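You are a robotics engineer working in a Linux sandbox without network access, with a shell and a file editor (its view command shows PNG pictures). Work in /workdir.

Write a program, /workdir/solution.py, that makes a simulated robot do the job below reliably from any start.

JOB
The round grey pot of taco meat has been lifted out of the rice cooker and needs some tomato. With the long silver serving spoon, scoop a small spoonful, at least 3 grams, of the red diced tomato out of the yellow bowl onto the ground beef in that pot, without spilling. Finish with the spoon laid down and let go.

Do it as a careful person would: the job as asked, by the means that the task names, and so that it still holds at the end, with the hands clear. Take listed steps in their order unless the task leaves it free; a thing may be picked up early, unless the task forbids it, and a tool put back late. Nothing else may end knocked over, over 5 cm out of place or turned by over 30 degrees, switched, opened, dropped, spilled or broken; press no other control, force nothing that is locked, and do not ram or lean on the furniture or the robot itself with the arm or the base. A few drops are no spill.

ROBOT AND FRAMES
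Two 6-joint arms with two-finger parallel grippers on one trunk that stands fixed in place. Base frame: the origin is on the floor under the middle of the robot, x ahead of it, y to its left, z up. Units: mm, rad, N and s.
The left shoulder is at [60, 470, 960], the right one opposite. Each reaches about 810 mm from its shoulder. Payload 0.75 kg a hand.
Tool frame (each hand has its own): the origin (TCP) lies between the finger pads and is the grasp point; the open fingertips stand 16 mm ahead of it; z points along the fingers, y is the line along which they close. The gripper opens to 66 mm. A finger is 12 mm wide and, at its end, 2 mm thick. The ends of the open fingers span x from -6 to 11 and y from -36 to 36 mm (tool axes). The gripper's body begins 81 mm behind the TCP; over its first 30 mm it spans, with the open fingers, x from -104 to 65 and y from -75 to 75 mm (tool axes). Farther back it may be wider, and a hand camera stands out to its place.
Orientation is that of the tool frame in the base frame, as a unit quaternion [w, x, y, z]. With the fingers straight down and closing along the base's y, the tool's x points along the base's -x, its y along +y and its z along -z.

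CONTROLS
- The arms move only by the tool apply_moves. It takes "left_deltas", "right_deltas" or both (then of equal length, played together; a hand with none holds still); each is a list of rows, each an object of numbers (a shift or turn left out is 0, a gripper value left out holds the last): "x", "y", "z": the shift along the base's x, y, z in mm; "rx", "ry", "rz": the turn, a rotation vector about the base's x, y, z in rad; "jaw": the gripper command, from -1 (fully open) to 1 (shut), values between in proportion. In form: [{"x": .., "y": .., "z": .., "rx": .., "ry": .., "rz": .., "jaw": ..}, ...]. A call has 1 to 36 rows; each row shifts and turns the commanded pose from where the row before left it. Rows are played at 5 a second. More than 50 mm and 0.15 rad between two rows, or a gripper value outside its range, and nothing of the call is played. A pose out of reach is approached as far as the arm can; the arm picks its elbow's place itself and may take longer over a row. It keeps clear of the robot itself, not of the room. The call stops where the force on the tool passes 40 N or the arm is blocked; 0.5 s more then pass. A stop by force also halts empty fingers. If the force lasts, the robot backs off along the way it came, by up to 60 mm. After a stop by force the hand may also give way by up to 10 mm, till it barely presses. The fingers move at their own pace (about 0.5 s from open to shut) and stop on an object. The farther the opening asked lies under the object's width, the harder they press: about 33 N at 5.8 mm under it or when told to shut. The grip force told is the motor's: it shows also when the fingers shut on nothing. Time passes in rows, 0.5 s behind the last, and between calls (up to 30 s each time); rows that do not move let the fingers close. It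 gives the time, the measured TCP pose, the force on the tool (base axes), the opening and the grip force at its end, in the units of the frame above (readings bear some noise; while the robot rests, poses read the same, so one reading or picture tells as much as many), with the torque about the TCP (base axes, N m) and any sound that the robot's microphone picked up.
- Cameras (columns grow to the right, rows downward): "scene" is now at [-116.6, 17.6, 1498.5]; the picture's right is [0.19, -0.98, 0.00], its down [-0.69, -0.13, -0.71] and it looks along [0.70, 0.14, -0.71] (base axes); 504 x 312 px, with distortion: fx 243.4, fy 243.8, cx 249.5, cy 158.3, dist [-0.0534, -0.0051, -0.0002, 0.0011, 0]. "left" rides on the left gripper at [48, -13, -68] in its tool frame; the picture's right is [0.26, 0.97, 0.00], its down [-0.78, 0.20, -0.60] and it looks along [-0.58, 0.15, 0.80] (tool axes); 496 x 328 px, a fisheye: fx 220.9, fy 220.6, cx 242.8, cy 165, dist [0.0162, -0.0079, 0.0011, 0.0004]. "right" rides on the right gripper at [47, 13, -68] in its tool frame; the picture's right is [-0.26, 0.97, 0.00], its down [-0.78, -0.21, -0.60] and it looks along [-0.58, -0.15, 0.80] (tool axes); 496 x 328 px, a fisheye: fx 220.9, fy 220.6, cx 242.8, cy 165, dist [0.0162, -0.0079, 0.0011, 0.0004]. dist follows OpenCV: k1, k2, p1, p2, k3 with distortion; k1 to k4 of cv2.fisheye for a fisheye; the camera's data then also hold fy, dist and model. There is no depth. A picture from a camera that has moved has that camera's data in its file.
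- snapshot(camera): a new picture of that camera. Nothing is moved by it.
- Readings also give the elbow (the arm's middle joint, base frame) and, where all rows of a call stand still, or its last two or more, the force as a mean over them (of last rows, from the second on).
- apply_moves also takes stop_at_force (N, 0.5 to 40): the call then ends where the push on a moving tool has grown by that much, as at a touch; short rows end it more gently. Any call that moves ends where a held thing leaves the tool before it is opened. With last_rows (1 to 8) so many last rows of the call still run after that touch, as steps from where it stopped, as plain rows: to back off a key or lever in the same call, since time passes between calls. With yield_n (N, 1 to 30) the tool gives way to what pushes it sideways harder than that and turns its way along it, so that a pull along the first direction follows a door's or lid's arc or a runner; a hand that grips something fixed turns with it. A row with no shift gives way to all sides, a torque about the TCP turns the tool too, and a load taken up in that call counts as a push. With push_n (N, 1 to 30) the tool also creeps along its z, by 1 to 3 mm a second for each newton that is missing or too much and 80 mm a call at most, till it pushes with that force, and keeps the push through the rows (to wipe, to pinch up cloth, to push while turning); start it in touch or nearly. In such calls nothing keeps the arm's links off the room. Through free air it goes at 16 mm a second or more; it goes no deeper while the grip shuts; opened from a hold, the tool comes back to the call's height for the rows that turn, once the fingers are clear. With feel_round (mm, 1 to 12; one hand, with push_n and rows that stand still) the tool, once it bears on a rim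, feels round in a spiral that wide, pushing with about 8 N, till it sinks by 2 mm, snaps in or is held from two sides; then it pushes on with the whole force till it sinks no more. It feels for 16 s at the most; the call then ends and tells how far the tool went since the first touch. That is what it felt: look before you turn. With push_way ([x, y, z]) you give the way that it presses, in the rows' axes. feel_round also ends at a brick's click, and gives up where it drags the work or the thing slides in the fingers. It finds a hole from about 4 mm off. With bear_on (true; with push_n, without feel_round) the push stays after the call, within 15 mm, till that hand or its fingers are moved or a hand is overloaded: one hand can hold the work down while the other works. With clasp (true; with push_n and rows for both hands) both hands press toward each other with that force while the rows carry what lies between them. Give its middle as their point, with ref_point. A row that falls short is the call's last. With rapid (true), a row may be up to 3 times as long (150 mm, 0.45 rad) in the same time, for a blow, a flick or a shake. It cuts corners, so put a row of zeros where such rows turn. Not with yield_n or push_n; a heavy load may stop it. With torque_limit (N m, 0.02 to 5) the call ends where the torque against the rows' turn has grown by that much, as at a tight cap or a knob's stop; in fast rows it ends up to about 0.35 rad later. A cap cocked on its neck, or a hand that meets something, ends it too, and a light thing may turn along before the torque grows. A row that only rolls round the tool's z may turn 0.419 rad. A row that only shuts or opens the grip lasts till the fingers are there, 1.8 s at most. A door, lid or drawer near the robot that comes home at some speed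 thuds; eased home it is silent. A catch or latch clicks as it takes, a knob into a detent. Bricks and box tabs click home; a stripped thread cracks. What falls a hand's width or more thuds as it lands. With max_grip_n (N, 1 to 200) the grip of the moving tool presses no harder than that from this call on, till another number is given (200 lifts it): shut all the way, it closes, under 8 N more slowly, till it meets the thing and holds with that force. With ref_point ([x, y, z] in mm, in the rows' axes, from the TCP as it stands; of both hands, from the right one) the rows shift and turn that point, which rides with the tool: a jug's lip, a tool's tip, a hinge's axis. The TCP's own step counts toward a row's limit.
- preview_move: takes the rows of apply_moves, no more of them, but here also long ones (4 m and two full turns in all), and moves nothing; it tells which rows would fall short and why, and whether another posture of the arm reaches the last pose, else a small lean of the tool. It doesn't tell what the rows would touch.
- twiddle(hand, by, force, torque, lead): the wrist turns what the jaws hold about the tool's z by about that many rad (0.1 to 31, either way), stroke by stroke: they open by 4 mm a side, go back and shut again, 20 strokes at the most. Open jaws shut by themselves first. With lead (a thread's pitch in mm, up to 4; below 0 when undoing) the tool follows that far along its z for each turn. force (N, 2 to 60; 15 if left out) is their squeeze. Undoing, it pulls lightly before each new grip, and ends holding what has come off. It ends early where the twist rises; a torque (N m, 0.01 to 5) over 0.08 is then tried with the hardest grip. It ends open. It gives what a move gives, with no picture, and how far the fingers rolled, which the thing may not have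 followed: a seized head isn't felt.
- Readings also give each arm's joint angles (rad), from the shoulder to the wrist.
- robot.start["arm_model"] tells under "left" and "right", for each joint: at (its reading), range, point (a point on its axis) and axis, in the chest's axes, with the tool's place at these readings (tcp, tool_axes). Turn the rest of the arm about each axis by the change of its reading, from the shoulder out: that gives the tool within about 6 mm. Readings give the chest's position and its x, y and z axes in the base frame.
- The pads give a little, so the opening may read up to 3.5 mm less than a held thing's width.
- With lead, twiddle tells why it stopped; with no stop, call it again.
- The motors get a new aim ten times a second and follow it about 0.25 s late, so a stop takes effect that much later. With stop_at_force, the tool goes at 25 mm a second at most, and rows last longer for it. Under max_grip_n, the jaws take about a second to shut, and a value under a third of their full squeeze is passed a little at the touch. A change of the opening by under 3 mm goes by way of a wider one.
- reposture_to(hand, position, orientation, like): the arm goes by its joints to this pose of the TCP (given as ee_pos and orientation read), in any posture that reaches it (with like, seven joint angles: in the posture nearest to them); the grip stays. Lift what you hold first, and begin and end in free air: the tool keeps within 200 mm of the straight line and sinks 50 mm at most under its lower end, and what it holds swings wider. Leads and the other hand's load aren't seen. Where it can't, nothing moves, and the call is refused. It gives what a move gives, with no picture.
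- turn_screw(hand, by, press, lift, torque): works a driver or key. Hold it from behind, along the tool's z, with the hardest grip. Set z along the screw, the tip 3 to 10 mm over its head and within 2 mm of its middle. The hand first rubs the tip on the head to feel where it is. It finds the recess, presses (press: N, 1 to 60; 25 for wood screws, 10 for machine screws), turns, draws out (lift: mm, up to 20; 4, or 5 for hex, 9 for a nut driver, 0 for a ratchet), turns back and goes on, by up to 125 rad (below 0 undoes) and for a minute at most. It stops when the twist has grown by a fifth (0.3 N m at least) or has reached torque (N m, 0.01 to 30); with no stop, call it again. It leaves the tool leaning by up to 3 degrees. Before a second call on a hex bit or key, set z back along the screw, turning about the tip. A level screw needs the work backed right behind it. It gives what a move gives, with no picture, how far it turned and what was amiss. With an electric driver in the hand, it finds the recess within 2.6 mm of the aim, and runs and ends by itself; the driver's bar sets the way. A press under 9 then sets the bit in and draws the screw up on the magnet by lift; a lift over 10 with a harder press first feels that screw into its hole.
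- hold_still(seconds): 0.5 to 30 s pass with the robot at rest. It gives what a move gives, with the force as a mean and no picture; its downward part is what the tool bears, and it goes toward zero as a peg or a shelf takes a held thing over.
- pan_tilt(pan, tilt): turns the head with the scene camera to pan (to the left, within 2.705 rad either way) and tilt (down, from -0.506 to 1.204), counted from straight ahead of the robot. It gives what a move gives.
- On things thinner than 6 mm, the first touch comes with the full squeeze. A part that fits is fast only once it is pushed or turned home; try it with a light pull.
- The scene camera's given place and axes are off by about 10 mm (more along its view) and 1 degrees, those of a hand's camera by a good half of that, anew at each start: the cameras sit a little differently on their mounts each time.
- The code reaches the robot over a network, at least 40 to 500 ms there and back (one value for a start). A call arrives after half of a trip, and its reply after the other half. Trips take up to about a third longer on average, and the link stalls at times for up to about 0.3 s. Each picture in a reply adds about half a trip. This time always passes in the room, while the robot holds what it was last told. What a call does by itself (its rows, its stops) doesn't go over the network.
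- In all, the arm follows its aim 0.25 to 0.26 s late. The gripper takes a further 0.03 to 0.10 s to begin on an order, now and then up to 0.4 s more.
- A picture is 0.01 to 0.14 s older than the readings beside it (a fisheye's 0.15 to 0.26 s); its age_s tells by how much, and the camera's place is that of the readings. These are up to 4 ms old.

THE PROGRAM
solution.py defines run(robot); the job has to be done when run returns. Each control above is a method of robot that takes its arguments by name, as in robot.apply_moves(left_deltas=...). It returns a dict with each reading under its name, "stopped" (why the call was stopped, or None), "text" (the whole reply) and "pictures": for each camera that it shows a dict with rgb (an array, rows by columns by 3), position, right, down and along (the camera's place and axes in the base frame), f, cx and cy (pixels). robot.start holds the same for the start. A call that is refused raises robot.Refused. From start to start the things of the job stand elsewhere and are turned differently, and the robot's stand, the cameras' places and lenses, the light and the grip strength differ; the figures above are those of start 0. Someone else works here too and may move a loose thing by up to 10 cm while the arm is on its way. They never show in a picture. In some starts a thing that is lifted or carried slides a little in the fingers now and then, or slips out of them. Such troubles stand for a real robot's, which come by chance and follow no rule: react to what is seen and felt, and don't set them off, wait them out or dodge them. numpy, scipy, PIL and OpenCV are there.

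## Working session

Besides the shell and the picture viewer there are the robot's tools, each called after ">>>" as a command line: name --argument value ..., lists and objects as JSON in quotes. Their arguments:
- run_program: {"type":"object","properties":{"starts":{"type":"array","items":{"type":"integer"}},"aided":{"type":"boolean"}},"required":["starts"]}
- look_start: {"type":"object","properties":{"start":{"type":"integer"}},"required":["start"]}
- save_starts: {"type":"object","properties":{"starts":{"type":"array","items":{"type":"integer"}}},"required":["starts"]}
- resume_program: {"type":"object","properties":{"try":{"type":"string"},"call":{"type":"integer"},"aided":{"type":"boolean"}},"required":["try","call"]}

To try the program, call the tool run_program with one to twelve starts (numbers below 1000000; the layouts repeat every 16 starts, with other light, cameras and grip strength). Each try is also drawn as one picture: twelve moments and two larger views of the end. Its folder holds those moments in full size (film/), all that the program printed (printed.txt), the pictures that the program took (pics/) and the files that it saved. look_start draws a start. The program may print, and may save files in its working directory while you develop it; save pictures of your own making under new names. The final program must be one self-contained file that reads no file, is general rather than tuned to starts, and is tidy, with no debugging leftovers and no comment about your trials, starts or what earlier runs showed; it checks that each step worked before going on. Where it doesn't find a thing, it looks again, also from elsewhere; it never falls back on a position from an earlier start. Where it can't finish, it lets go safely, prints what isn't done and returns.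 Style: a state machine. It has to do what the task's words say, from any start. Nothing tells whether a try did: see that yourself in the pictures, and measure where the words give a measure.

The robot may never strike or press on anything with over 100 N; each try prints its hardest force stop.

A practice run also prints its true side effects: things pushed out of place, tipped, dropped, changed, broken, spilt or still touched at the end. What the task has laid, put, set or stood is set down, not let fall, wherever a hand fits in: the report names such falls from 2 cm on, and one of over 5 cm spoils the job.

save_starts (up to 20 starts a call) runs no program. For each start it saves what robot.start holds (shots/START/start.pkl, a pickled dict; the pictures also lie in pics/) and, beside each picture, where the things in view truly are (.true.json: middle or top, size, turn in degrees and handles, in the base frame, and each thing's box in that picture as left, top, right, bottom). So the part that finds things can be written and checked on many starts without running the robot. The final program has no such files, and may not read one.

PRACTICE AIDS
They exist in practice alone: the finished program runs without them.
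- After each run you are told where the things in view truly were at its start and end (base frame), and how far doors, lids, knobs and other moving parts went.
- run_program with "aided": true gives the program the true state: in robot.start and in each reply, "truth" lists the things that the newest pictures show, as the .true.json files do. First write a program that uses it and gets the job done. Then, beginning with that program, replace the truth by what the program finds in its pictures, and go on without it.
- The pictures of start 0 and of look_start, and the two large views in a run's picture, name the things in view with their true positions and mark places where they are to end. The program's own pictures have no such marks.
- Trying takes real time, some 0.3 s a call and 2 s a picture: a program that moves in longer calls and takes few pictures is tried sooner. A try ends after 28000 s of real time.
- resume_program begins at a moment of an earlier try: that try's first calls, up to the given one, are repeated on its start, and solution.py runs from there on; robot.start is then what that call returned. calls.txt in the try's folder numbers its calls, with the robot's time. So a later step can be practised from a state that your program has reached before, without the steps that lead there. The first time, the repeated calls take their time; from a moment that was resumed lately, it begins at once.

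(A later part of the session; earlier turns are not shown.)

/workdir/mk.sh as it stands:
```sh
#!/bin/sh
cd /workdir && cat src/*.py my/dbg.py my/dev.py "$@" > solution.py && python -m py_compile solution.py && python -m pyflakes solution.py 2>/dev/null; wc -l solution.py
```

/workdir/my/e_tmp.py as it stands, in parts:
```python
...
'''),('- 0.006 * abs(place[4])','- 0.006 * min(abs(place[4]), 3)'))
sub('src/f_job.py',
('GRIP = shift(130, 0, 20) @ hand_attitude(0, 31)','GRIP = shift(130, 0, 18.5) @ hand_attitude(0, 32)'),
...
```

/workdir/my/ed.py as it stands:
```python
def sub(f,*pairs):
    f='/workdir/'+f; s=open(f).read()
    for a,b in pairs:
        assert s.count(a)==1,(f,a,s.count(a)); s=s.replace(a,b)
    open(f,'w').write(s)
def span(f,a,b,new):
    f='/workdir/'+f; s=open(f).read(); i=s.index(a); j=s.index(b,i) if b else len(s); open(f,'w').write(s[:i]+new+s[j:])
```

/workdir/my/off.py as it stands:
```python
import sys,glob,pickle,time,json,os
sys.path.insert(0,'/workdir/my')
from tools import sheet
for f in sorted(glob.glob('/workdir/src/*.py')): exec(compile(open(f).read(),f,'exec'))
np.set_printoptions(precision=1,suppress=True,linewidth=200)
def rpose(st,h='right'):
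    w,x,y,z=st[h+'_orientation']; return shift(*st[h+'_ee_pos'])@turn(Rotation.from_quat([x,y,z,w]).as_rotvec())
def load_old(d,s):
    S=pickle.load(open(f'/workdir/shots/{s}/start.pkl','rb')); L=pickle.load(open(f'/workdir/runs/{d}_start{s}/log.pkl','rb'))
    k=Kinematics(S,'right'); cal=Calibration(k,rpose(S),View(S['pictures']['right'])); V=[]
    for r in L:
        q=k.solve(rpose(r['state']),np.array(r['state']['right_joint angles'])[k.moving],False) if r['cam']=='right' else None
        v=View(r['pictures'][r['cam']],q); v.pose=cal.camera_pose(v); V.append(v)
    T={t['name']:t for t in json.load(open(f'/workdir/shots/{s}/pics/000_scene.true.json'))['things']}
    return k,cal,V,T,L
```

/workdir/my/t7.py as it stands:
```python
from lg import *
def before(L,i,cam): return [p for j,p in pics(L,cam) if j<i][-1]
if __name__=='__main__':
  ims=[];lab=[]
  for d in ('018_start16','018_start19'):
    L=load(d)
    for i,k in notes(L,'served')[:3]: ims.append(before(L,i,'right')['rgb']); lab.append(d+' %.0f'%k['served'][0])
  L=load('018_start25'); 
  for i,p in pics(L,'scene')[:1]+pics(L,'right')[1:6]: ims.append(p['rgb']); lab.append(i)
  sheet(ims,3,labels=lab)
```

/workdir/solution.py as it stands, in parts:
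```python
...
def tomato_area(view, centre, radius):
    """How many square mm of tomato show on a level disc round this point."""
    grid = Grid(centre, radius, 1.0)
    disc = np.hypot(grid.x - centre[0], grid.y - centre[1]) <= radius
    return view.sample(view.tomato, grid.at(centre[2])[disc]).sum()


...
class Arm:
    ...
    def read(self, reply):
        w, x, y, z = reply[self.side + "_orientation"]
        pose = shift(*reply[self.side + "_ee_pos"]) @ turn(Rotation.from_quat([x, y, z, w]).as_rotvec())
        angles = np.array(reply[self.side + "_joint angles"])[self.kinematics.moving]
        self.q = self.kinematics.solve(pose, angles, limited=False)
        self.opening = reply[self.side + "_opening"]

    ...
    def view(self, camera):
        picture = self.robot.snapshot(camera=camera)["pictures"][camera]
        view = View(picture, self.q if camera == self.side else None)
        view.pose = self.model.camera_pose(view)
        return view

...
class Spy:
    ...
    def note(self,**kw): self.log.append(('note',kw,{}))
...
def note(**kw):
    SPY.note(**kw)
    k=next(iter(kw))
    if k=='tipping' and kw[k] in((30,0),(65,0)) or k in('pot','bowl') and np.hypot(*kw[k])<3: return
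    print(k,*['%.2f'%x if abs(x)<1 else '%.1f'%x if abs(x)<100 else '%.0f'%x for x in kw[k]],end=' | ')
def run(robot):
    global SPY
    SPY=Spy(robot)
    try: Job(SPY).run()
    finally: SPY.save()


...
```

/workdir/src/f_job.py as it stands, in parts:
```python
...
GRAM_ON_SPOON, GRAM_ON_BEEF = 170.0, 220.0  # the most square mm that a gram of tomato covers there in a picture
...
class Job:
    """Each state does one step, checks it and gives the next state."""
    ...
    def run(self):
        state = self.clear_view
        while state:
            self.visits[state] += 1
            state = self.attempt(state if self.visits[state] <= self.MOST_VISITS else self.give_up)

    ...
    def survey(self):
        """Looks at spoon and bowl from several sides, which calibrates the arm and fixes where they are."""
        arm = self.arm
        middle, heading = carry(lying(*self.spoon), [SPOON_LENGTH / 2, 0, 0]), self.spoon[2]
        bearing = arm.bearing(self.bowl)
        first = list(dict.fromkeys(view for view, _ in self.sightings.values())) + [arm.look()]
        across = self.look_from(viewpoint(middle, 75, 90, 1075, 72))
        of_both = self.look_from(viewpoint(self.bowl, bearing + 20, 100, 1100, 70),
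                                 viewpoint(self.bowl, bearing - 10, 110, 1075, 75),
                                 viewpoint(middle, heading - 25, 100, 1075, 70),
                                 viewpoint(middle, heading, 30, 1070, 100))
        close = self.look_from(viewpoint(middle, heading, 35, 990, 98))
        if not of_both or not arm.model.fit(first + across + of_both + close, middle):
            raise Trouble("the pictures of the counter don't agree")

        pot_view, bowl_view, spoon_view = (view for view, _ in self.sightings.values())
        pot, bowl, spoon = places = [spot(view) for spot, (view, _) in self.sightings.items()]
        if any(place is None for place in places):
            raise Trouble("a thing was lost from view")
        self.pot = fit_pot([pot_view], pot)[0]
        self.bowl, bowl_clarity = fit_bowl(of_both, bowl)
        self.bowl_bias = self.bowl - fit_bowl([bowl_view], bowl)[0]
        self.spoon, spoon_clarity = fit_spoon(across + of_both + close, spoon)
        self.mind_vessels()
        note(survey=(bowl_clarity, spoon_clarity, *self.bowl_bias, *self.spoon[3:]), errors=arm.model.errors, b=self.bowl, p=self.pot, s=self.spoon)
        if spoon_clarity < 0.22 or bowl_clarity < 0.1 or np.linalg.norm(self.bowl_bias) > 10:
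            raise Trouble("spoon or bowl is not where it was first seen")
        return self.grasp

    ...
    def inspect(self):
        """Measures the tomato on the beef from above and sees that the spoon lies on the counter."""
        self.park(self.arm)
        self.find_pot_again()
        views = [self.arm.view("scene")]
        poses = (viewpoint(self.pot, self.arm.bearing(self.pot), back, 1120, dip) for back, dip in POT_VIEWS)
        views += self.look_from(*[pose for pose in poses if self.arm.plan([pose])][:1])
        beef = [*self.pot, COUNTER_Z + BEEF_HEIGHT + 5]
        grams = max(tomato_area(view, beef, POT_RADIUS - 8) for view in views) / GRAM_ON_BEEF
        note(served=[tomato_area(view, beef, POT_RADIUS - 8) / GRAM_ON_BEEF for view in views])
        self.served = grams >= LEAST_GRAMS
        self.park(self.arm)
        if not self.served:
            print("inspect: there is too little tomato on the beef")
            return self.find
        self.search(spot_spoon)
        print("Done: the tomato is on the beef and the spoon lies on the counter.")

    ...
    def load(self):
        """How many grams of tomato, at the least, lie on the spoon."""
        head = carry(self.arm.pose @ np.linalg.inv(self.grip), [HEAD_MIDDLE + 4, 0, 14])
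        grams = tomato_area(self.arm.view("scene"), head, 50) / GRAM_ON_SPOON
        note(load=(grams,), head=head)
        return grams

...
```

>>> run_program --starts '[19,26,21,22,20]' --aided true

```text
start 19: the program ran to its end; ended at 329 s after 172 calls; force stops 0; side effects: none; picture: runs/031_start19/film.png
truly, at the start (base frame, mm): serving spoon middle [340.0, -143.0, 910.0], turned 0.0 degrees; tomato bowl middle [520.0, -180.0, 926.0], turned -90.0 degrees; inner pot middle [506.0, 5.0, 962.0], turned 175.0 degrees; cooking spoon middle [655.0, -365.0, 915.0], turned 68.0 degrees; lid release button middle [685.0, 30.0, 1028.0], slid to -0.0 (shut 0.0, open 4.0); black air fryer plug middle [540.0, -638.0, 1062.0], turned 180.0 degrees; linen drawer middle [446.0, -16.0, 742.0], slid to 0.0 (shut 0.0, open 340.0); packet drawer middle [446.0, -439.0, 742.0], slid to 0.0 (shut 0.0, open 340.0)
truly, at the end (base frame, mm): serving spoon middle [329.0, -121.0, 909.0], turned 1.0 degrees; tomato bowl middle [517.0, -176.0, 926.0], turned -88.0 degrees; inner pot middle [506.0, 5.0, 962.0], turned 175.0 degrees; black air fryer plug middle [540.0, -638.0, 1062.0], turned 180.0 degrees; small bowl middle [570.0, 445.0, 920.0], turned -90.0 degrees; taco shell middle [602.0, 573.0, 932.0], turned 4.0 degrees; cooking spoon middle [655.0, -365.0, 915.0], turned 68.0 degrees; utensil drawer middle [446.0, 406.0, 742.0], slid to 0.0 (shut 0.0, open 340.0); packet drawer middle [446.0, -439.0, 742.0], slid to 0.0 (shut 0.0, open 340.0); taco shell middle [602.0, 645.0, 932.0], turned 1.0 degrees
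truly, parts that move: lid release button slides from 0 (shut) to 4 (open) mm: -0 at the start, -0 to -0 on the way, -0 at the end; linen drawer slides from 0 (shut) to 340 (open) mm: 0 at the start, 0 to 0 on the way, 0 at the end; packet drawer slides from 0 (shut) to 340 (open) mm: 0 at the start, 0 to 0 on the way, 0 at the end; utensil drawer slides from 0 (shut) to 340 (open) mm: 0 at the start, 0 to 0 on the way, 0 at the end; cook button slides from 0 (shut) to 2 (open) mm: -0 at the start, -0 to -0 on the way, -0 at the end; warm button slides from 0 (shut) to 2 (open) mm: -0 at the start, -0 to -0 on the way, -0 at the end; rice cooker lid turns from 0 (shut) to 91 (open) degrees: 91 at the start, 91 to 91 on the way, 91 at the end; black air fryer heat dial turns from 0 (shut) to 240 (open) degrees: 0 at the start, 0 to 0 on the way, 0 at the end
MODE 0
HAND spot_pot [524.  16.] [ 278.8 -127.7 1147.8]
HAND spot_bowl [ 524. -188.] [ 328.6 -302.5 1156.3]
HAND spot_spoon [ 256. -472.  -90.    0.    0.] [ 332.  -299.3 1146.3]
survey 0.25 0.12 0.50 -0.25 -24.0 -2.0 | survey: spoon or bowl is not where it was first seen
survey 0.33 0.48 -2.2 0.00 0.75 -0.25 | confirm -3.2 0.56 0.41 | confirm 15.0 -0.29 0.25 | grasp -0.43 0.77 -1.5 | load 7.1 | load 0.00 | bowl -2.8 3.5 | load 4.5 | load 0.00 | down 1.1 -0.21 3.1 | served 10.1 14.4 | Done: the tomato is on the beef and the spoon lies on the counter.

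start 26: the program ran to its end; ended at 196 s after 114 calls; force stops 0; side effects: none; picture: runs/031_start26/film.png
truly, at the start (base frame, mm): serving spoon middle [390.0, -143.0, 910.0], turned 0.0 degrees; tomato bowl middle [570.0, -180.0, 926.0], turned -90.0 degrees; inner pot middle [564.0, 47.0, 962.0], turned 180.0 degrees; small bowl middle [620.0, 445.0, 920.0], turned -90.0 degrees; taco shell middle [652.0, 573.0, 932.0], turned 4.0 degrees
truly, at the end (base frame, mm): serving spoon middle [450.0, -80.0, 911.0], turned 4.0 degrees; tomato bowl middle [568.0, -176.0, 926.0], turned -89.0 degrees; inner pot middle [564.0, 47.0, 962.0], turned 180.0 degrees; small bowl middle [620.0, 445.0, 920.0], turned -90.0 degrees; utensil drawer middle [496.0, 406.0, 742.0], slid to 0.0 (shut 0.0, open 340.0); taco shell middle [652.0, 573.0, 932.0], turned 4.0 degrees
truly, parts that move: utensil drawer slides from 0 (shut) to 340 (open) mm: 0 at the start, 0 to 0 on the way, 0 at the end; packet drawer slides from 0 (shut) to 340 (open) mm: 0 at the start, 0 to 0 on the way, 0 at the end; linen drawer slides from 0 (shut) to 340 (open) mm: 0 at the start, 0 to 0 on the way, 0 at the end; warm button slides from 0 (shut) to 2 (open) mm: -0 at the start, -0 to -0 on the way, -0 at the end; lid release button slides from 0 (shut) to 4 (open) mm: -0 at the start, -0 to -0 on the way, -0 at the end; rice cooker lid turns from 0 (shut) to 91 (open) degrees: 91 at the start, 91 to 91 on the way, 91 at the end; black air fryer heat dial turns from 0 (shut) to 240 (open) degrees: 0 at the start, 0 to 0 on the way, 0 at the end; cook button slides from 0 (shut) to 2 (open) mm: -0 at the start, -0 to -0 on the way, -0 at the end
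MODE 1
survey 0.65 0.41 -1.5 1.0 2.2 0.00 | confirm -3.5 -0.06 0.48 | confirm -8.5 1.1 0.26 | grasp -0.57 1.2 -1.1 | load 13.9 | load 0.00 | down -0.18 1.1 3.8 | served 8.9 12.1 | inspect: there is too little tomato on the beef
survey 0.45 0.49 -1.0 1.8 1.5 0.00 | confirm 3.0 6.1 0.02 | grasp: the spoon has been moved
served 8.6 12.3 | Done: the tomato is on the beef and the spoon lies on the counter.

start 21: the program ran to its end; ended at 285 s after 157 calls; force stops 0; side effects: none; picture: runs/031_start21/film.png
truly, at the start (base frame, mm): serving spoon middle [440.0, -143.0, 910.0], turned 0.0 degrees; tomato bowl middle [620.0, -180.0, 926.0], turned -90.0 degrees; inner pot middle [612.0, 15.0, 962.0], turned 178.0 degrees
truly, at the end (base frame, mm): serving spoon middle [427.0, -137.0, 909.0], turned 5.0 degrees; tomato bowl middle [620.0, -180.0, 926.0], turned -90.0 degrees; inner pot middle [612.0, 15.0, 962.0], turned 178.0 degrees; small bowl middle [670.0, 445.0, 920.0], turned -90.0 degrees
truly, parts that move: linen drawer slides from 0 (shut) to 340 (open) mm: 0 at the start, 0 to 0 on the way, 0 at the end; packet drawer slides from 0 (shut) to 340 (open) mm: 0 at the start, 0 to 0 on the way, 0 at the end; lid release button slides from 0 (shut) to 4 (open) mm: -0 at the start, -0 to -0 on the way, -0 at the end; rice cooker lid turns from 0 (shut) to 91 (open) degrees: 91 at the start, 91 to 91 on the way, 91 at the end; cook button slides from 0 (shut) to 2 (open) mm: -0 at the start, -0 to -0 on the way, -0 at the end; warm button slides from 0 (shut) to 2 (open) mm: -0 at the start, -0 to -0 on the way, -0 at the end; black air fryer heat dial turns from 0 (shut) to 240 (open) degrees: 0 at the start, 0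 to 0 on the way, 0 at the end
MODE 2
survey 0.48 0.45 -3.5 0.25 2.0 0.00 | confirm -0.49 1.0 0.42 | confirm -8.0 0.14 0.30 | grasp -0.85 0.75 0.12 | 
CASE (-90, 10, 5)
down -0.69 -1.5 2.9 | survey 0.38 0.35 -2.8 -0.25 1.0 -14.5 | steeper 0.00 153 | confirm 15.0 0.17 0.51 | grasp: the spoon has been moved
survey 0.38 0.37 -3.0 0.25 -3.5 -13.5 | steeper 0.00 150 | confirm 9.6 2.2 0.54 | confirm -3.9 0.59 0.52 | grasp 0.25 0.21 -0.31 | load 8.9 | load 0.00 | down 0.70 -0.08 2.4 | served 2.9 5.8 | Done: the tomato is on the beef and the spoon lies on the counter.

start 22: the program ran to its end; ended at 391 s after 209 calls; force stops 1, the hardest at 40 N; side effects: none; picture: runs/031_start22/film.png
truly, at the start (base frame, mm): serving spoon middle [390.0, -193.0, 910.0], turned 0.0 degrees; tomato bowl middle [570.0, -230.0, 926.0], turned -90.0 degrees; inner pot middle [550.0, -30.0, 962.0], turned 172.0 degrees
truly, at the end (base frame, mm): serving spoon middle [360.0, -222.0, 908.0], turned -11.0 degrees; tomato bowl middle [570.0, -230.0, 926.0], turned -90.0 degrees; inner pot middle [550.0, -30.0, 962.0], turned 172.0 degrees; small bowl middle [620.0, 395.0, 920.0], turned -90.0 degrees; black air fryer plug middle [590.0, -688.0, 1062.0], turned 180.0 degrees; taco shell middle [652.0, 523.0, 932.0], turned 4.0 degrees; utensil drawer middle [496.0, 356.0, 742.0], slid to 0.0 (shut 0.0, open 340.0)
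truly, parts that move: packet drawer slides from 0 (shut) to 340 (open) mm: 0 at the start, 0 to 0 on the way, 0 at the end; linen drawer slides from 0 (shut) to 340 (open) mm: 0 at the start, 0 to 0 on the way, 0 at the end; lid release button slides from 0 (shut) to 4 (open) mm: -0 at the start, -0 to -0 on the way, -0 at the end; cook button slides from 0 (shut) to 2 (open) mm: -0 at the start, -0 to -0 on the way, -0 at the end; warm button slides from 0 (shut) to 2 (open) mm: -0 at the start, -0 to -0 on the way, -0 at the end; black air fryer heat dial turns from 0 (shut) to 240 (open) degrees: 0 at the start, 0 to 0 on the way, 0 at the end; rice cooker lid turns from 0 (shut) to 91 (open) degrees: 91 at the start, 91 to 91 on the way, 91 at the end; utensil drawer slides from 0 (shut) to 340 (open) mm: 0 at the start, 0 to 0 on the way, 0 at the end
MODE 3
survey 0.40 0.42 -2.5 0.50 2.8 0.00 | confirm -3.2 0.07 0.45 | confirm -6.5 0.13 0.28 | grasp 0.38 -0.10 0.85 | 
CASE (-85, -30, -12)
down 0.35 -0.35 3.4 | survey 0.35 0.34 -1.5 0.50 3.8 -14.4 | steeper 0.00 153 | confirm 2.0 1.4 0.70 | grasp: the right arm stopped: stopped in row 2 (right hand): the force on the tool passed its limit at 40 N (the readings are from after the stop); the commanded pose is now the measured one
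survey 0.34 0.27 -1.5 0.25 5.0 -10.0 | steeper 0.00 136 | confirm -0.72 1.1 0.49 | confirm -4.9 -0.73 0.37 | grasp -0.13 1.6 -0.53 | lift: the spoon sits badly in the fingers
down -0.17 -0.12 3.2 | survey 0.36 0.33 -2.0 -0.25 4.5 -0.88 | confirm -4.3 0.54 0.47 | confirm 0.95 -0.21 0.34 | grasp -1.1 0.61 0.42 | load 6.8 | load 0.00 | down 0.22 1.1 1.8 | served 2.7 5.4 | Done: the tomato is on the beef and the spoon lies on the counter.

start 20: the program ran to its end; ended at 140 s after 71 calls; force stops 0; side effects: none; picture: runs/031_start20/film.png
truly, at the start (base frame, mm): serving spoon middle [440.0, -193.0, 910.0], turned 0.0 degrees; tomato bowl middle [620.0, -230.0, 926.0], turned -90.0 degrees; inner pot middle [612.0, 31.0, 962.0], turned 178.0 degrees
truly, at the end (base frame, mm): serving spoon middle [439.0, -169.0, 910.0], turned 0.0 degrees; tomato bowl middle [620.0, -230.0, 926.0], turned -90.0 degrees; inner pot middle [612.0, 31.0, 962.0], turned 178.0 degrees; small bowl middle [670.0, 395.0, 920.0], turned -90.0 degrees
truly, parts that move: linen drawer slides from 0 (shut) to 340 (open) mm: 0 at the start, 0 to 0 on the way, 0 at the end; packet drawer slides from 0 (shut) to 340 (open) mm: 0 at the start, 0 to 0 on the way, 0 at the end; lid release button slides from 0 (shut) to 4 (open) mm: -0 at the start, -0 to -0 on the way, -0 at the end; rice cooker lid turns from 0 (shut) to 91 (open) degrees: 91 at the start, 91 to 91 on the way, 91 at the end; cook button slides from 0 (shut) to 2 (open) mm: -0 at the start, -0 to -0 on the way, -0 at the end; warm button slides from 0 (shut) to 2 (open) mm: -0 at the start, -0 to -0 on the way, -0 at the end; black air fryer heat dial turns from 0 (shut) to 240 (open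) degrees: 0 at the start, 0 to 0 on the way, 0 at the end
MODE 4
survey 0.49 0.43 -3.0 0.50 2.0 0.00 | confirm -3.0 1.3 0.43 | confirm -9.0 0.08 0.28 | grasp -0.50 -0.70 -1.5 | load 11.0 | pot 3.4 -5.0 | bowl -2.2 -2.5 | down -0.15 0.44 2.2 | Not done: a spoonful of tomato is not seen on the beef.
```

```bash
cd /workdir/my && python t30.py 031_start19 031_start26 031_start21 031_start22 030_start17 030_start18
```

```text
(no output)
```

View /workdir/my/v.png

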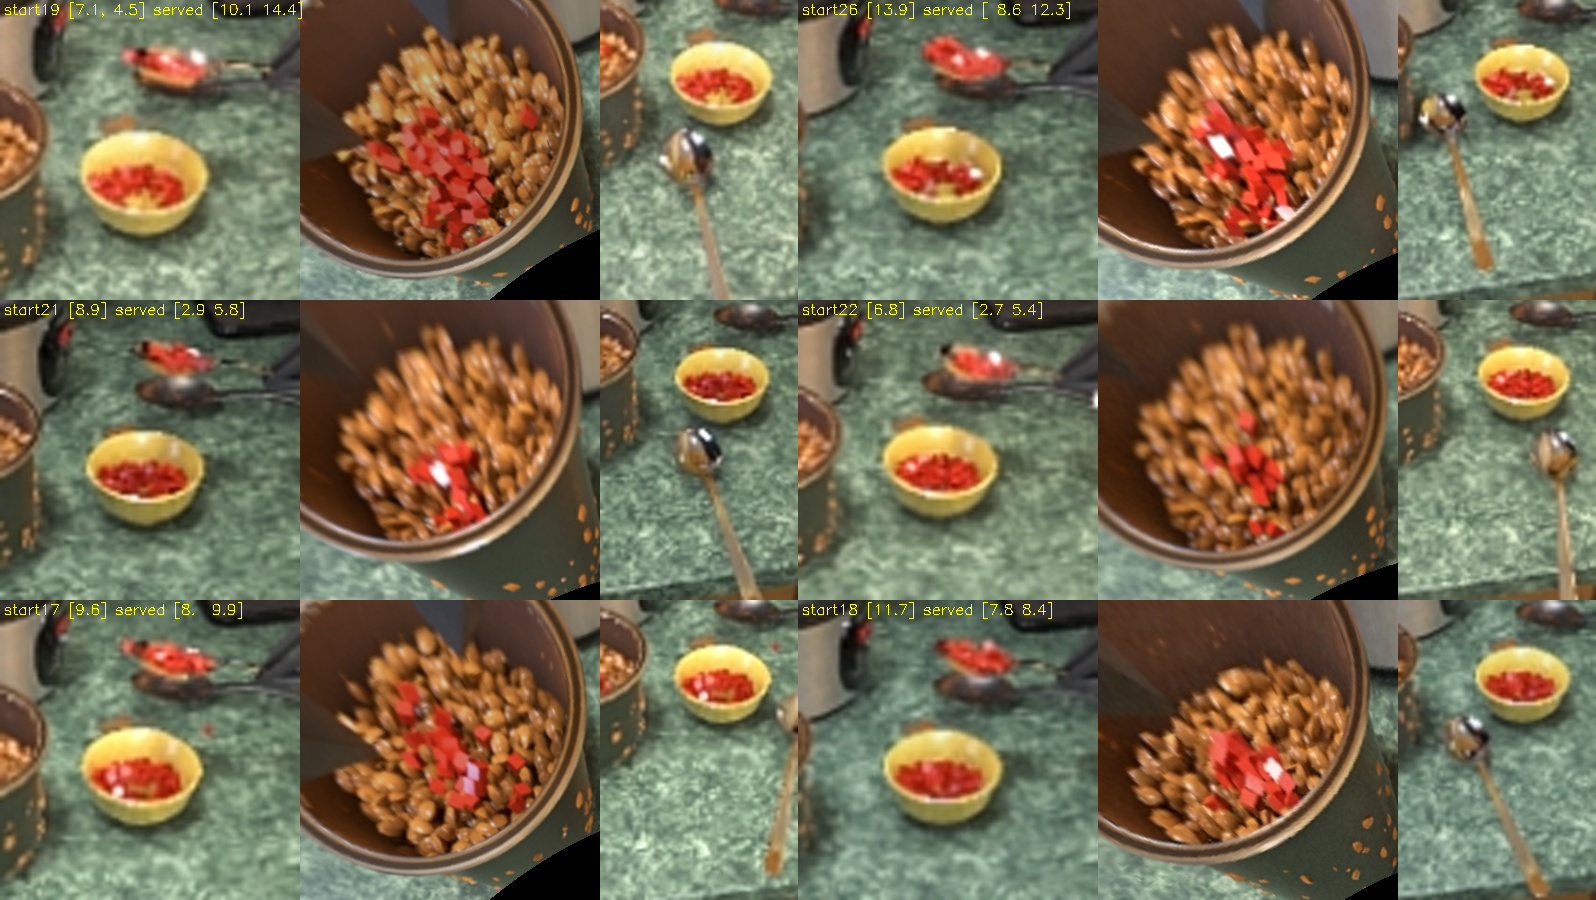

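```bash
cd /workdir && cp -r src my/src_031 && cat > mkfinal.sh <<'EOF'
#!/bin/sh
cd /workdir && python - <<'PY'
import glob,re
s=''.join(open(f).read() for f in sorted(glob.glob('src/*.py')))
s=''.join(l for l in s.splitlines(True) if not l.lstrip().startswith('note('))
a='''        grams = tomato_area(self.arm.view("scene"), head, 50) / GRAM_ON_SPOON
        return grams
'''
assert a in s
s=s.replace(a,'''        return tomato_area(self.arm.view("scene"), head, 50) / GRAM_ON_SPOON
''')
s+='\n\ndef run(robot):\n    Job(robot).run()\n'
assert 'note(' not in s and 'truth' not in s
open('solution.py','w').write(s)
print('longest line',max(map(len,s.splitlines())))
import ast,collections
t=ast.parse(s); used=collections.Counter(re.findall(r'[A-Za-z_]\w*',s))
for n in ast.walk(t):
    nm=n.name if isinstance(n,(ast.FunctionDef,ast.ClassDef)) else n.id if isinstance(n,ast.Name) and isinstance(n.ctx,ast.Store) else n.attr if isinstance(n,ast.Attribute) and isinstance(n.ctx,ast.Store) else n.arg if isinstance(n,ast.arg) else None
    if nm and used[nm]<2: print('unused',nm)
PY
python -m py_compile solution.py; python -m pyflakes solution.py 2>/dev/null; wc -l solution.py; md5sum solution.py
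EOF
chmod +x mkfinal.sh && cd my && python - <<'EOF'
from ed import *
sub('src/f_job.py',('''print("Done: the tomato is on the beef and the spoon lies on the counter.")''','''print(f"Done: about {grams:.0f} g of tomato is on the beef, and the spoon lies on the counter.")'''))
EOF
cd .. && ./mkfinal.sh
```

```text
longest line 119
unused spoon_view
992 solution.py
ead06d252de5ba797e4f2a431f1e501f  solution.py
```

```bash
cd /workdir/my && python - <<'EOF'
from ed import *
sub('src/f_job.py',('pot_view, bowl_view, spoon_view = (view','pot_view, bowl_view, _ = (view'))
EOF
cd .. && ./mkfinal.sh && cp solution.py my/final_v1.py
```

```text
longest line 119
992 solution.py
f76fb0858f7834428eda7c2a21678cf5  solution.py
```

>>> run_program --starts '[200,201,202,203,204,205,206,207,208,209,210,211]'

```text
start 200: the program ran to its end; ended at 156 s after 75 calls; force stops 0; side effects: none; picture: runs/032_start200/film.png
truly, at the start (base frame, mm): serving spoon middle [340.0, -143.0, 910.0], turned 0.0 degrees; tomato bowl middle [520.0, -180.0, 926.0], turned -90.0 degrees; inner pot middle [507.0, 12.0, 962.0], turned 179.0 degrees; lid release button middle [685.0, 30.0, 1028.0], slid to -0.0 (shut 0.0, open 4.0); linen drawer middle [446.0, -16.0, 742.0], slid to 0.0 (shut 0.0, open 340.0)
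truly, at the end (base frame, mm): serving spoon middle [340.0, -116.0, 911.0], turned 2.0 degrees; tomato bowl middle [520.0, -180.0, 926.0], turned -90.0 degrees; inner pot middle [507.0, 12.0, 962.0], turned 179.0 degrees; small bowl middle [570.0, 445.0, 920.0], turned -90.0 degrees; cooking spoon middle [655.0, -365.0, 915.0], turned 68.0 degrees; taco shell middle [602.0, 573.0, 932.0], turned 4.0 degrees; utensil drawer middle [446.0, 406.0, 742.0], slid to 0.0 (shut 0.0, open 340.0); packet drawer middle [446.0, -439.0, 742.0], slid to 0.0 (shut 0.0, open 340.0)
truly, parts that move: lid release button slides from 0 (shut) to 4 (open) mm: -0 at the start, -0 to -0 on the way, -0 at the end; linen drawer slides from 0 (shut) to 340 (open) mm: 0 at the start, 0 to 0 on the way, 0 at the end; utensil drawer slides from 0 (shut) to 340 (open) mm: 0 at the start, 0 to 0 on the way, 0 at the end; packet drawer slides from 0 (shut) to 340 (open) mm: 0 at the start, 0 to 0 on the way, 0 at the end; cook button slides from 0 (shut) to 2 (open) mm: -0 at the start, -0 to -0 on the way, -0 at the end; warm button slides from 0 (shut) to 2 (open) mm: -0 at the start, -0 to -0 on the way, -0 at the end; rice cooker lid turns from 0 (shut) to 91 (open) degrees: 91 at the start, 91 to 91 on the way, 91 at the end; black air fryer heat dial turns from 0 (shut) to 240 (open) degrees: 0 at the start, 0 to 0 on the way, 0 at the end
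Done: about 7 g of tomato is on the beef, and the spoon lies on the counter.

start 201: the program ran to its end; ended at 216 s after 87 calls; force stops 0; side effects: none; picture: runs/032_start201/film.png
truly, at the start (base frame, mm): serving spoon middle [440.0, -143.0, 910.0], turned 0.0 degrees; tomato bowl middle [620.0, -180.0, 926.0], turned -90.0 degrees; inner pot middle [604.0, 61.0, 962.0], turned 86.0 degrees
truly, at the end (base frame, mm): serving spoon middle [435.0, -116.0, 910.0], turned 2.0 degrees; tomato bowl middle [619.0, -180.0, 926.0], turned -90.0 degrees; inner pot middle [604.0, 61.0, 962.0], turned 86.0 degrees; small bowl middle [670.0, 445.0, 920.0], turned -90.0 degrees
truly, parts that move: cook button slides from 0 (shut) to 2 (open) mm: -0 at the start, -0 to -0 on the way, -0 at the end; packet drawer slides from 0 (shut) to 340 (open) mm: 0 at the start, 0 to 0 on the way, 0 at the end; linen drawer slides from 0 (shut) to 340 (open) mm: 0 at the start, 0 to 0 on the way, 0 at the end; lid release button slides from 0 (shut) to 4 (open) mm: -0 at the start, -0 to -0 on the way, -0 at the end; warm button slides from 0 (shut) to 2 (open) mm: -0 at the start, -0 to -0 on the way, -0 at the end; black air fryer heat dial turns from 0 (shut) to 240 (open) degrees: 0 at the start, 0 to 0 on the way, 0 at the end; rice cooker lid turns from 0 (shut) to 91 (open) degrees: 91 at the start, 91 to 91 on the way, 91 at the end
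approach_bowl: the spoon can't be brought there
Done: about 7 g of tomato is on the beef, and the spoon lies on the counter.

start 202: the program ran to its end; ended at 142 s after 74 calls; force stops 0; side effects: none; picture: runs/032_start202/film.png
truly, at the start (base frame, mm): serving spoon middle [390.0, -143.0, 910.0], turned 0.0 degrees; tomato bowl middle [570.0, -180.0, 926.0], turned -90.0 degrees; inner pot middle [564.0, 47.0, 962.0], turned 180.0 degrees
truly, at the end (base frame, mm): serving spoon middle [388.0, -116.0, 910.0], turned -1.0 degrees; tomato bowl middle [570.0, -180.0, 926.0], turned -90.0 degrees; inner pot middle [564.0, 47.0, 962.0], turned 180.0 degrees; small bowl middle [620.0, 445.0, 920.0], turned -90.0 degrees
truly, parts that move: linen drawer slides from 0 (shut) to 340 (open) mm: 0 at the start, 0 to 0 on the way, 0 at the end; packet drawer slides from 0 (shut) to 340 (open) mm: 0 at the start, 0 to 0 on the way, 0 at the end; lid release button slides from 0 (shut) to 4 (open) mm: -0 at the start, -0 to -0 on the way, -0 at the end; warm button slides from 0 (shut) to 2 (open) mm: -0 at the start, -0 to -0 on the way, -0 at the end; cook button slides from 0 (shut) to 2 (open) mm: -0 at the start, -0 to -0 on the way, -0 at the end; black air fryer heat dial turns from 0 (shut) to 240 (open) degrees: 0 at the start, 0 to 0 on the way, 0 at the end; rice cooker lid turns from 0 (shut) to 91 (open) degrees: 91 at the start, 91 to 91 on the way, 91 at the end
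Done: about 8 g of tomato is on the beef, and the spoon lies on the counter.

start 203: the program ran to its end; ended at 148 s after 77 calls; force stops 0; side effects: none; picture: runs/032_start203/film.png
truly, at the start (base frame, mm): serving spoon middle [440.0, -193.0, 910.0], turned 0.0 degrees; tomato bowl middle [620.0, -230.0, 926.0], turned -90.0 degrees; inner pot middle [602.0, 6.0, 962.0], turned -84.0 degrees; small bowl middle [670.0, 395.0, 920.0], turned -90.0 degrees; taco shell middle [702.0, 523.0, 932.0], turned 4.0 degrees; taco shell middle [702.0, 595.0, 932.0], turned 1.0 degrees; taco platter middle [702.0, 595.0, 907.0], turned -89.0 degrees; taco shell middle [702.0, 667.0, 932.0], turned -2.0 degrees; utensil drawer middle [546.0, 356.0, 742.0], slid to 0.0 (shut 0.0, open 340.0)
truly, at the end (base frame, mm): serving spoon middle [439.0, -170.0, 910.0], turned 1.0 degrees; tomato bowl middle [619.0, -229.0, 926.0], turned -90.0 degrees; inner pot middle [602.0, 6.0, 962.0], turned -84.0 degrees; small bowl middle [670.0, 395.0, 920.0], turned -90.0 degrees
truly, parts that move: utensil drawer slides from 0 (shut) to 340 (open) mm: 0 at the start, 0 to 0 on the way, 0 at the end; packet drawer slides from 0 (shut) to 340 (open) mm: 0 at the start, 0 to 0 on the way, 0 at the end; linen drawer slides from 0 (shut) to 340 (open) mm: 0 at the start, 0 to 0 on the way, 0 at the end; lid release button slides from 0 (shut) to 4 (open) mm: -0 at the start, -0 to -0 on the way, -0 at the end; cook button slides from 0 (shut) to 2 (open) mm: -0 at the start, -0 to -0 on the way, -0 at the end; warm button slides from 0 (shut) to 2 (open) mm: -0 at the start, -0 to -0 on the way, -0 at the end; black air fryer heat dial turns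 from 0 (shut) to 240 (open) degrees: 0 at the start, 0 to 0 on the way, 0 at the end; rice cooker lid turns from 0 (shut) to 91 (open) degrees: 91 at the start, 91 to 91 on the way, 91 at the end
Done: about 8 g of tomato is on the beef, and the spoon lies on the counter.

start 204: the program ran to its end; ended at 185 s after 107 calls; force stops 0; side effects: none; picture: runs/032_start204/film.png
truly, at the start (base frame, mm): serving spoon middle [440.0, -143.0, 910.0], turned 0.0 degrees; tomato bowl middle [620.0, -180.0, 926.0], turned -90.0 degrees; inner pot middle [598.0, 48.0, 962.0], turned -173.0 degrees
truly, at the end (base frame, mm): serving spoon middle [434.0, -118.0, 910.0], turned 2.0 degrees; tomato bowl middle [619.0, -179.0, 926.0], turned -90.0 degrees; inner pot middle [598.0, 48.0, 962.0], turned -173.0 degrees; small bowl middle [670.0, 445.0, 920.0], turned -90.0 degrees
truly, parts that move: linen drawer slides from 0 (shut) to 340 (open) mm: 0 at the start, 0 to 0 on the way, 0 at the end; packet drawer slides from 0 (shut) to 340 (open) mm: 0 at the start, 0 to 0 on the way, 0 at the end; lid release button slides from 0 (shut) to 4 (open) mm: -0 at the start, -0 to -0 on the way, -0 at the end; cook button slides from 0 (shut) to 2 (open) mm: -0 at the start, -0 to -0 on the way, -0 at the end; warm button slides from 0 (shut) to 2 (open) mm: -0 at the start, -0 to -0 on the way, -0 at the end; black air fryer heat dial turns from 0 (shut) to 240 (open) degrees: 0 at the start, 0 to 0 on the way, 0 at the end; rice cooker lid turns from 0 (shut) to 91 (open) degrees: 91 at the start, 91 to 91 on the way, 91 at the end
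lift: the right arm stopped: stopped in row 15 (right hand): the held thing left the tool; the commanded pose is now the measured one
Done: about 7 g of tomato is on the beef, and the spoon lies on the counter.

start 205: the program ran to its end; ended at 170 s after 75 calls; force stops 0; side effects: none; picture: runs/032_start205/film.png
truly, at the start (base frame, mm): serving spoon middle [340.0, -143.0, 910.0], turned 0.0 degrees; tomato bowl middle [520.0, -180.0, 926.0], turned -90.0 degrees; inner pot middle [510.0, 31.0, 962.0], turned 89.0 degrees; small bowl middle [570.0, 445.0, 920.0], turned -90.0 degrees; taco shell middle [602.0, 573.0, 932.0], turned 4.0 degrees; taco shell middle [602.0, 645.0, 932.0], turned 1.0 degrees; taco platter middle [602.0, 645.0, 907.0], turned -89.0 degrees; taco shell middle [602.0, 717.0, 932.0], turned -2.0 degrees; utensil drawer middle [446.0, 406.0, 742.0], slid to 0.0 (shut 0.0, open 340.0); measuring jug middle [772.0, 491.0, 973.0], turned 110.0 degrees; cook button middle [710.0, -121.0, 963.0], slid to -0.0 (shut 0.0, open 2.0); linen drawer middle [446.0, -16.0, 742.0], slid to 0.0 (shut 0.0, open 340.0); potato wedge bag middle [708.0, 221.0, 920.0]; lid release button middle [685.0, 30.0, 1028.0], slid to -0.0 (shut 0.0, open 4.0)
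truly, at the end (base frame, mm): serving spoon middle [342.0, -116.0, 910.0], turned 1.0 degrees; tomato bowl middle [518.0, -178.0, 926.0], turned -91.0 degrees; inner pot middle [510.0, 31.0, 962.0], turned 89.0 degrees; black air fryer plug middle [540.0, -638.0, 1062.0], turned 180.0 degrees; small bowl middle [570.0, 445.0, 920.0], turned -90.0 degrees; taco shell middle [602.0, 573.0, 932.0], turned 4.0 degrees; cooking spoon middle [655.0, -365.0, 915.0], turned 68.0 degrees; utensil drawer middle [446.0, 406.0, 742.0], slid to 0.0 (shut 0.0, open 340.0)
truly, parts that move: utensil drawer slides from 0 (shut) to 340 (open) mm: 0 at the start, 0 to 0 on the way, 0 at the end; cook button slides from 0 (shut) to 2 (open) mm: -0 at the start, -0 to -0 on the way, -0 at the end; linen drawer slides from 0 (shut) to 340 (open) mm: 0 at the start, 0 to 0 on the way, 0 at the end; lid release button slides from 0 (shut) to 4 (open) mm: -0 at the start, -0 to -0 on the way, -0 at the end; packet drawer slides from 0 (shut) to 340 (open) mm: 0 at the start, 0 to 0 on the way, 0 at the end; warm button slides from 0 (shut) to 2 (open) mm: -0 at the start, -0 to -0 on the way, -0 at the end; rice cooker lid turns from 0 (shut) to 91 (open) degrees: 91 at the start, 91 to 91 on the way, 91 at the end; black air fryer heat dial turns from 0 (shut) to 240 (open) degrees: 0 at the start, 0 to 0 on the way, 0 at the end
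Done: about 6 g of tomato is on the beef, and the spoon lies on the counter.

start 206: the program ran to its end; ended at 202 s after 120 calls; force stops 0; side effects: none; picture: runs/032_start206/film.png
truly, at the start (base frame, mm): serving spoon middle [440.0, -143.0, 910.0], turned 0.0 degrees; tomato bowl middle [620.0, -180.0, 926.0], turned -90.0 degrees; inner pot middle [596.0, 29.0, 962.0], turned -80.0 degrees; small bowl middle [670.0, 445.0, 920.0], turned -90.0 degrees
truly, at the end (base frame, mm): serving spoon middle [438.0, -116.0, 910.0], turned 2.0 degrees; tomato bowl middle [616.0, -178.0, 926.0], turned -88.0 degrees; inner pot middle [596.0, 29.0, 962.0], turned -80.0 degrees; small bowl middle [670.0, 445.0, 920.0], turned -90.0 degrees
truly, parts that move: packet drawer slides from 0 (shut) to 340 (open) mm: 0 at the start, 0 to 0 on the way, 0 at the end; linen drawer slides from 0 (shut) to 340 (open) mm: 0 at the start, 0 to 0 on the way, 0 at the end; warm button slides from 0 (shut) to 2 (open) mm: -0 at the start, -0 to -0 on the way, -0 at the end; lid release button slides from 0 (shut) to 4 (open) mm: -0 at the start, -0 to -0 on the way, -0 at the end; rice cooker lid turns from 0 (shut) to 91 (open) degrees: 91 at the start, 91 to 91 on the way, 91 at the end; cook button slides from 0 (shut) to 2 (open) mm: -0 at the start, -0 to -0 on the way, -0 at the end; black air fryer heat dial turns from 0 (shut) to 240 (open) degrees: 0 at the start, 0 to 0 on the way, 0 at the end
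lift: the right arm stopped: stopped in row 15 (right hand): the held thing left the tool; the commanded pose is now the measured one
Done: about 13 g of tomato is on the beef, and the spoon lies on the counter.

start 207: the program ran to its end; ended at 321 s after 172 calls; force stops 0; side effects: none; picture: runs/032_start207/film.png
truly, at the start (base frame, mm): serving spoon middle [390.0, -193.0, 910.0], turned 0.0 degrees; tomato bowl middle [570.0, -230.0, 926.0], turned -90.0 degrees; inner pot middle [561.0, -33.0, 962.0], turned 2.0 degrees; small bowl middle [620.0, 395.0, 920.0], turned -90.0 degrees; taco shell middle [652.0, 523.0, 932.0], turned 4.0 degrees; taco shell middle [652.0, 595.0, 932.0], turned 1.0 degrees; taco platter middle [652.0, 595.0, 907.0], turned -89.0 degrees; taco shell middle [652.0, 667.0, 932.0], turned -2.0 degrees; utensil drawer middle [496.0, 356.0, 742.0], slid to 0.0 (shut 0.0, open 340.0)
truly, at the end (base frame, mm): serving spoon middle [388.0, -166.0, 910.0], turned 0.0 degrees; tomato bowl middle [570.0, -230.0, 926.0], turned -90.0 degrees; inner pot middle [561.0, -33.0, 962.0], turned 2.0 degrees; small bowl middle [620.0, 395.0, 920.0], turned -90.0 degrees; black air fryer plug middle [590.0, -688.0, 1062.0], turned -180.0 degrees; taco shell middle [652.0, 523.0, 932.0], turned 4.0 degrees
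truly, parts that move: utensil drawer slides from 0 (shut) to 340 (open) mm: 0 at the start, 0 to 0 on the way, 0 at the end; packet drawer slides from 0 (shut) to 340 (open) mm: 0 at the start, 0 to 0 on the way, 0 at the end; linen drawer slides from 0 (shut) to 340 (open) mm: 0 at the start, 0 to 0 on the way, 0 at the end; lid release button slides from 0 (shut) to 4 (open) mm: -0 at the start, -0 to -0 on the way, -0 at the end; rice cooker lid turns from 0 (shut) to 91 (open) degrees: 91 at the start, 91 to 91 on the way, 91 at the end; cook button slides from 0 (shut) to 2 (open) mm: -0 at the start, -0 to -0 on the way, -0 at the end; warm button slides from 0 (shut) to 2 (open) mm: -0 at the start, -0 to -0 on the way, -0 at the end; black air fryer heat dial turns from 0 (shut) to 240 (open) degrees: 0 at the start, 0 to 0 on the way, 0 at the end
lift: the spoon is not held by the edges of its handle
approach_bowl: the spoon sits badly in the fingers
Done: about 7 g of tomato is on the beef, and the spoon lies on the counter.

start 208: the program ran to its end; ended at 139 s after 74 calls; force stops 0; side effects: none; picture: runs/032_start208/film.png
truly, at the start (base frame, mm): serving spoon middle [440.0, -143.0, 910.0], turned 0.0 degrees; tomato bowl middle [620.0, -180.0, 926.0], turned -90.0 degrees; inner pot middle [596.0, 17.0, 962.0], turned 12.0 degrees
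truly, at the end (base frame, mm): serving spoon middle [437.0, -114.0, 910.0], turned 2.0 degrees; tomato bowl middle [619.0, -178.0, 926.0], turned -89.0 degrees; inner pot middle [596.0, 17.0, 962.0], turned 12.0 degrees; small bowl middle [670.0, 445.0, 920.0], turned -90.0 degrees
truly, parts that move: packet drawer slides from 0 (shut) to 340 (open) mm: 0 at the start, 0 to 0 on the way, 0 at the end; linen drawer slides from 0 (shut) to 340 (open) mm: 0 at the start, 0 to 0 on the way, 0 at the end; lid release button slides from 0 (shut) to 4 (open) mm: -0 at the start, -0 to -0 on the way, -0 at the end; cook button slides from 0 (shut) to 2 (open) mm: -0 at the start, -0 to -0 on the way, -0 at the end; warm button slides from 0 (shut) to 2 (open) mm: -0 at the start, -0 to -0 on the way, -0 at the end; black air fryer heat dial turns from 0 (shut) to 240 (open) degrees: 0 at the start, 0 to 0 on the way, 0 at the end; rice cooker lid turns from 0 (shut) to 91 (open) degrees: 91 at the start, 91 to 91 on the way, 91 at the end
Done: about 10 g of tomato is on the beef, and the spoon lies on the counter.

start 209: the program ran to its end; ended at 139 s after 74 calls; force stops 0; side effects: none; picture: runs/032_start209/film.png
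truly, at the start (base frame, mm): serving spoon middle [340.0, -143.0, 910.0], turned 0.0 degrees; tomato bowl middle [520.0, -180.0, 926.0], turned -90.0 degrees; inner pot middle [501.0, 8.0, 962.0], turned -89.0 degrees; cooking spoon middle [655.0, -365.0, 915.0], turned 68.0 degrees; lid release button middle [685.0, 30.0, 1028.0], slid to -0.0 (shut 0.0, open 4.0); linen drawer middle [446.0, -16.0, 742.0], slid to 0.0 (shut 0.0, open 340.0); black air fryer plug middle [540.0, -638.0, 1062.0], turned 180.0 degrees; packet drawer middle [446.0, -439.0, 742.0], slid to 0.0 (shut 0.0, open 340.0)
truly, at the end (base frame, mm): serving spoon middle [342.0, -117.0, 910.0], turned 0.0 degrees; tomato bowl middle [519.0, -179.0, 926.0], turned -90.0 degrees; inner pot middle [501.0, 8.0, 962.0], turned -89.0 degrees; small bowl middle [570.0, 445.0, 920.0], turned -90.0 degrees; taco shell middle [602.0, 573.0, 932.0], turned 4.0 degrees; cooking spoon middle [655.0, -365.0, 915.0], turned 68.0 degrees; utensil drawer middle [446.0, 406.0, 742.0], slid to 0.0 (shut 0.0, open 340.0); packet drawer middle [446.0, -439.0, 742.0], slid to 0.0 (shut 0.0, open 340.0)
truly, parts that move: lid release button slides from 0 (shut) to 4 (open) mm: -0 at the start, -0 to -0 on the way, -0 at the end; linen drawer slides from 0 (shut) to 340 (open) mm: 0 at the start, 0 to 0 on the way, 0 at the end; packet drawer slides from 0 (shut) to 340 (open) mm: 0 at the start, 0 to 0 on the way, 0 at the end; utensil drawer slides from 0 (shut) to 340 (open) mm: 0 at the start, 0 to 0 on the way, 0 at the end; cook button slides from 0 (shut) to 2 (open) mm: -0 at the start, -0 to -0 on the way, -0 at the end; warm button slides from 0 (shut) to 2 (open) mm: -0 at the start, -0 to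 -0 on the way, -0 at the end; rice cooker lid turns from 0 (shut) to 91 (open) degrees: 91 at the start, 91 to 91 on the way, 91 at the end; black air fryer heat dial turns from 0 (shut) to 240 (open) degrees: 0 at the start, 0 to 0 on the way, 0 at the end
Done: about 6 g of tomato is on the beef, and the spoon lies on the counter.

start 210: the program ran to its end; ended at 161 s after 75 calls; force stops 0; side effects: none; picture: runs/032_start210/film.png
truly, at the start (base frame, mm): serving spoon middle [390.0, -143.0, 910.0], turned 0.0 degrees; tomato bowl middle [570.0, -180.0, 926.0], turned -90.0 degrees; inner pot middle [545.0, 43.0, 962.0], turned 5.0 degrees; small bowl middle [620.0, 445.0, 920.0], turned -90.0 degrees; taco shell middle [652.0, 573.0, 932.0], turned 4.0 degrees; taco shell middle [652.0, 645.0, 932.0], turned 1.0 degrees; taco platter middle [652.0, 645.0, 907.0], turned -89.0 degrees; utensil drawer middle [496.0, 406.0, 742.0], slid to 0.0 (shut 0.0, open 340.0); taco shell middle [652.0, 717.0, 932.0], turned -2.0 degrees
truly, at the end (base frame, mm): serving spoon middle [388.0, -114.0, 910.0], turned 1.0 degrees; tomato bowl middle [569.0, -179.0, 926.0], turned -90.0 degrees; inner pot middle [545.0, 43.0, 962.0], turned 5.0 degrees; small bowl middle [620.0, 445.0, 920.0], turned -90.0 degrees
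truly, parts that move: utensil drawer slides from 0 (shut) to 340 (open) mm: 0 at the start, 0 to 0 on the way, 0 at the end; linen drawer slides from 0 (shut) to 340 (open) mm: 0 at the start, 0 to 0 on the way, 0 at the end; packet drawer slides from 0 (shut) to 340 (open) mm: 0 at the start, 0 to 0 on the way, 0 at the end; lid release button slides from 0 (shut) to 4 (open) mm: -0 at the start, -0 to -0 on the way, -0 at the end; cook button slides from 0 (shut) to 2 (open) mm: -0 at the start, -0 to -0 on the way, -0 at the end; warm button slides from 0 (shut) to 2 (open) mm: -0 at the start, -0 to -0 on the way, -0 at the end; black air fryer heat dial turns from 0 (shut) to 240 (open) degrees: 0 at the start, 0 to 0 on the way, 0 at the end; rice cooker lid turns from 0 (shut) to 91 (open) degrees: 91 at the start, 91 to 91 on the way, 91 at the end
Done: about 9 g of tomato is on the beef, and the spoon lies on the counter.

start 211: the program ran to its end; ended at 137 s after 77 calls; force stops 0; side effects: none; picture: runs/032_start211/film.png
truly, at the start (base frame, mm): serving spoon middle [340.0, -143.0, 910.0], turned 0.0 degrees; tomato bowl middle [520.0, -180.0, 926.0], turned -90.0 degrees; inner pot middle [506.0, 5.0, 962.0], turned 175.0 degrees; lid release button middle [685.0, 30.0, 1028.0], slid to -0.0 (shut 0.0, open 4.0); linen drawer middle [446.0, -16.0, 742.0], slid to 0.0 (shut 0.0, open 340.0)
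truly, at the end (base frame, mm): serving spoon middle [336.0, -119.0, 910.0], turned 1.0 degrees; tomato bowl middle [520.0, -179.0, 926.0], turned -90.0 degrees; inner pot middle [506.0, 5.0, 962.0], turned 175.0 degrees; small bowl middle [570.0, 445.0, 920.0], turned -90.0 degrees; cooking spoon middle [655.0, -365.0, 915.0], turned 68.0 degrees; taco shell middle [602.0, 573.0, 932.0], turned 4.0 degrees; utensil drawer middle [446.0, 406.0, 742.0], slid to 0.0 (shut 0.0, open 340.0); packet drawer middle [446.0, -439.0, 742.0], slid to 0.0 (shut 0.0, open 340.0)
truly, parts that move: lid release button slides from 0 (shut) to 4 (open) mm: -0 at the start, -0 to -0 on the way, -0 at the end; linen drawer slides from 0 (shut) to 340 (open) mm: 0 at the start, 0 to 0 on the way, 0 at the end; utensil drawer slides from 0 (shut) to 340 (open) mm: 0 at the start, 0 to 0 on the way, 0 at the end; packet drawer slides from 0 (shut) to 340 (open) mm: 0 at the start, 0 to 0 on the way, 0 at the end; rice cooker lid turns from 0 (shut) to 91 (open) degrees: 91 at the start, 91 to 91 on the way, 91 at the end; cook button slides from 0 (shut) to 2 (open) mm: -0 at the start, -0 to -0 on the way, -0 at the end; warm button slides from 0 (shut) to 2 (open) mm: -0 at the start, -0 to -0 on the way, -0 at the end; black air fryer heat dial turns from 0 (shut) to 240 (open) degrees: 0 at the start, 0 to 0 on the way, 0 at the end
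Done: about 7 g of tomato is on the beef, and the spoon lies on the counter.
```

```bash
cd /workdir && md5sum solution.py && ls runs/032_start200 runs/032_start200/pics | head -80 && cat runs/032_start200/pics/$(ls runs/032_start200/pics | grep json | tail -1) | head -40; grep -n "def sheet" -A14 my/off.py
```

```text
f76fb0858f7834428eda7c2a21678cf5  solution.py
runs/032_start200:
calls.txt
film
film.png
pics
printed.txt
solution.py

runs/032_start200/pics:
000_left.json
000_left.png
000_right.json
000_right.png
000_scene.json
000_scene.png
006_scene.json
006_scene.png
007_scene.json
007_scene.png
008_scene.json
008_scene.png
010_right.json
010_right.png
014_right.json
014_right.png
017_right.json
017_right.png
021_right.json
021_right.png
025_right.json
025_right.png
029_right.json
029_right.png
032_right.json
032_right.png
037_right.json
037_right.png
042_right.json
042_right.png
052_scene.json
052_scene.png
053_scene.json
053_scene.png
064_scene.json
064_scene.png
065_scene.json
065_scene.png
069_scene.json
069_scene.png
075_scene.json
075_scene.png
087_scene.json
087_scene.png
088_scene.json
088_scene.png
091_right.json
091_right.png
094_scene.json
094_scene.png
{"position": [-114.2, -14.0, 1501.6], "right": [-0.1492, -0.9888, 0.0], "down": [-0.6749, 0.1019, -0.7308], "along": [0.7226, -0.1091, -0.6826], "f": 228.1, "cx": 249.5, "cy": 158.3, "fy": 228.6, "dist": [-0.0534, -0.0051, -0.0002, 0.0011, 0], "model": "radial", "age_s": 0.048}
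```

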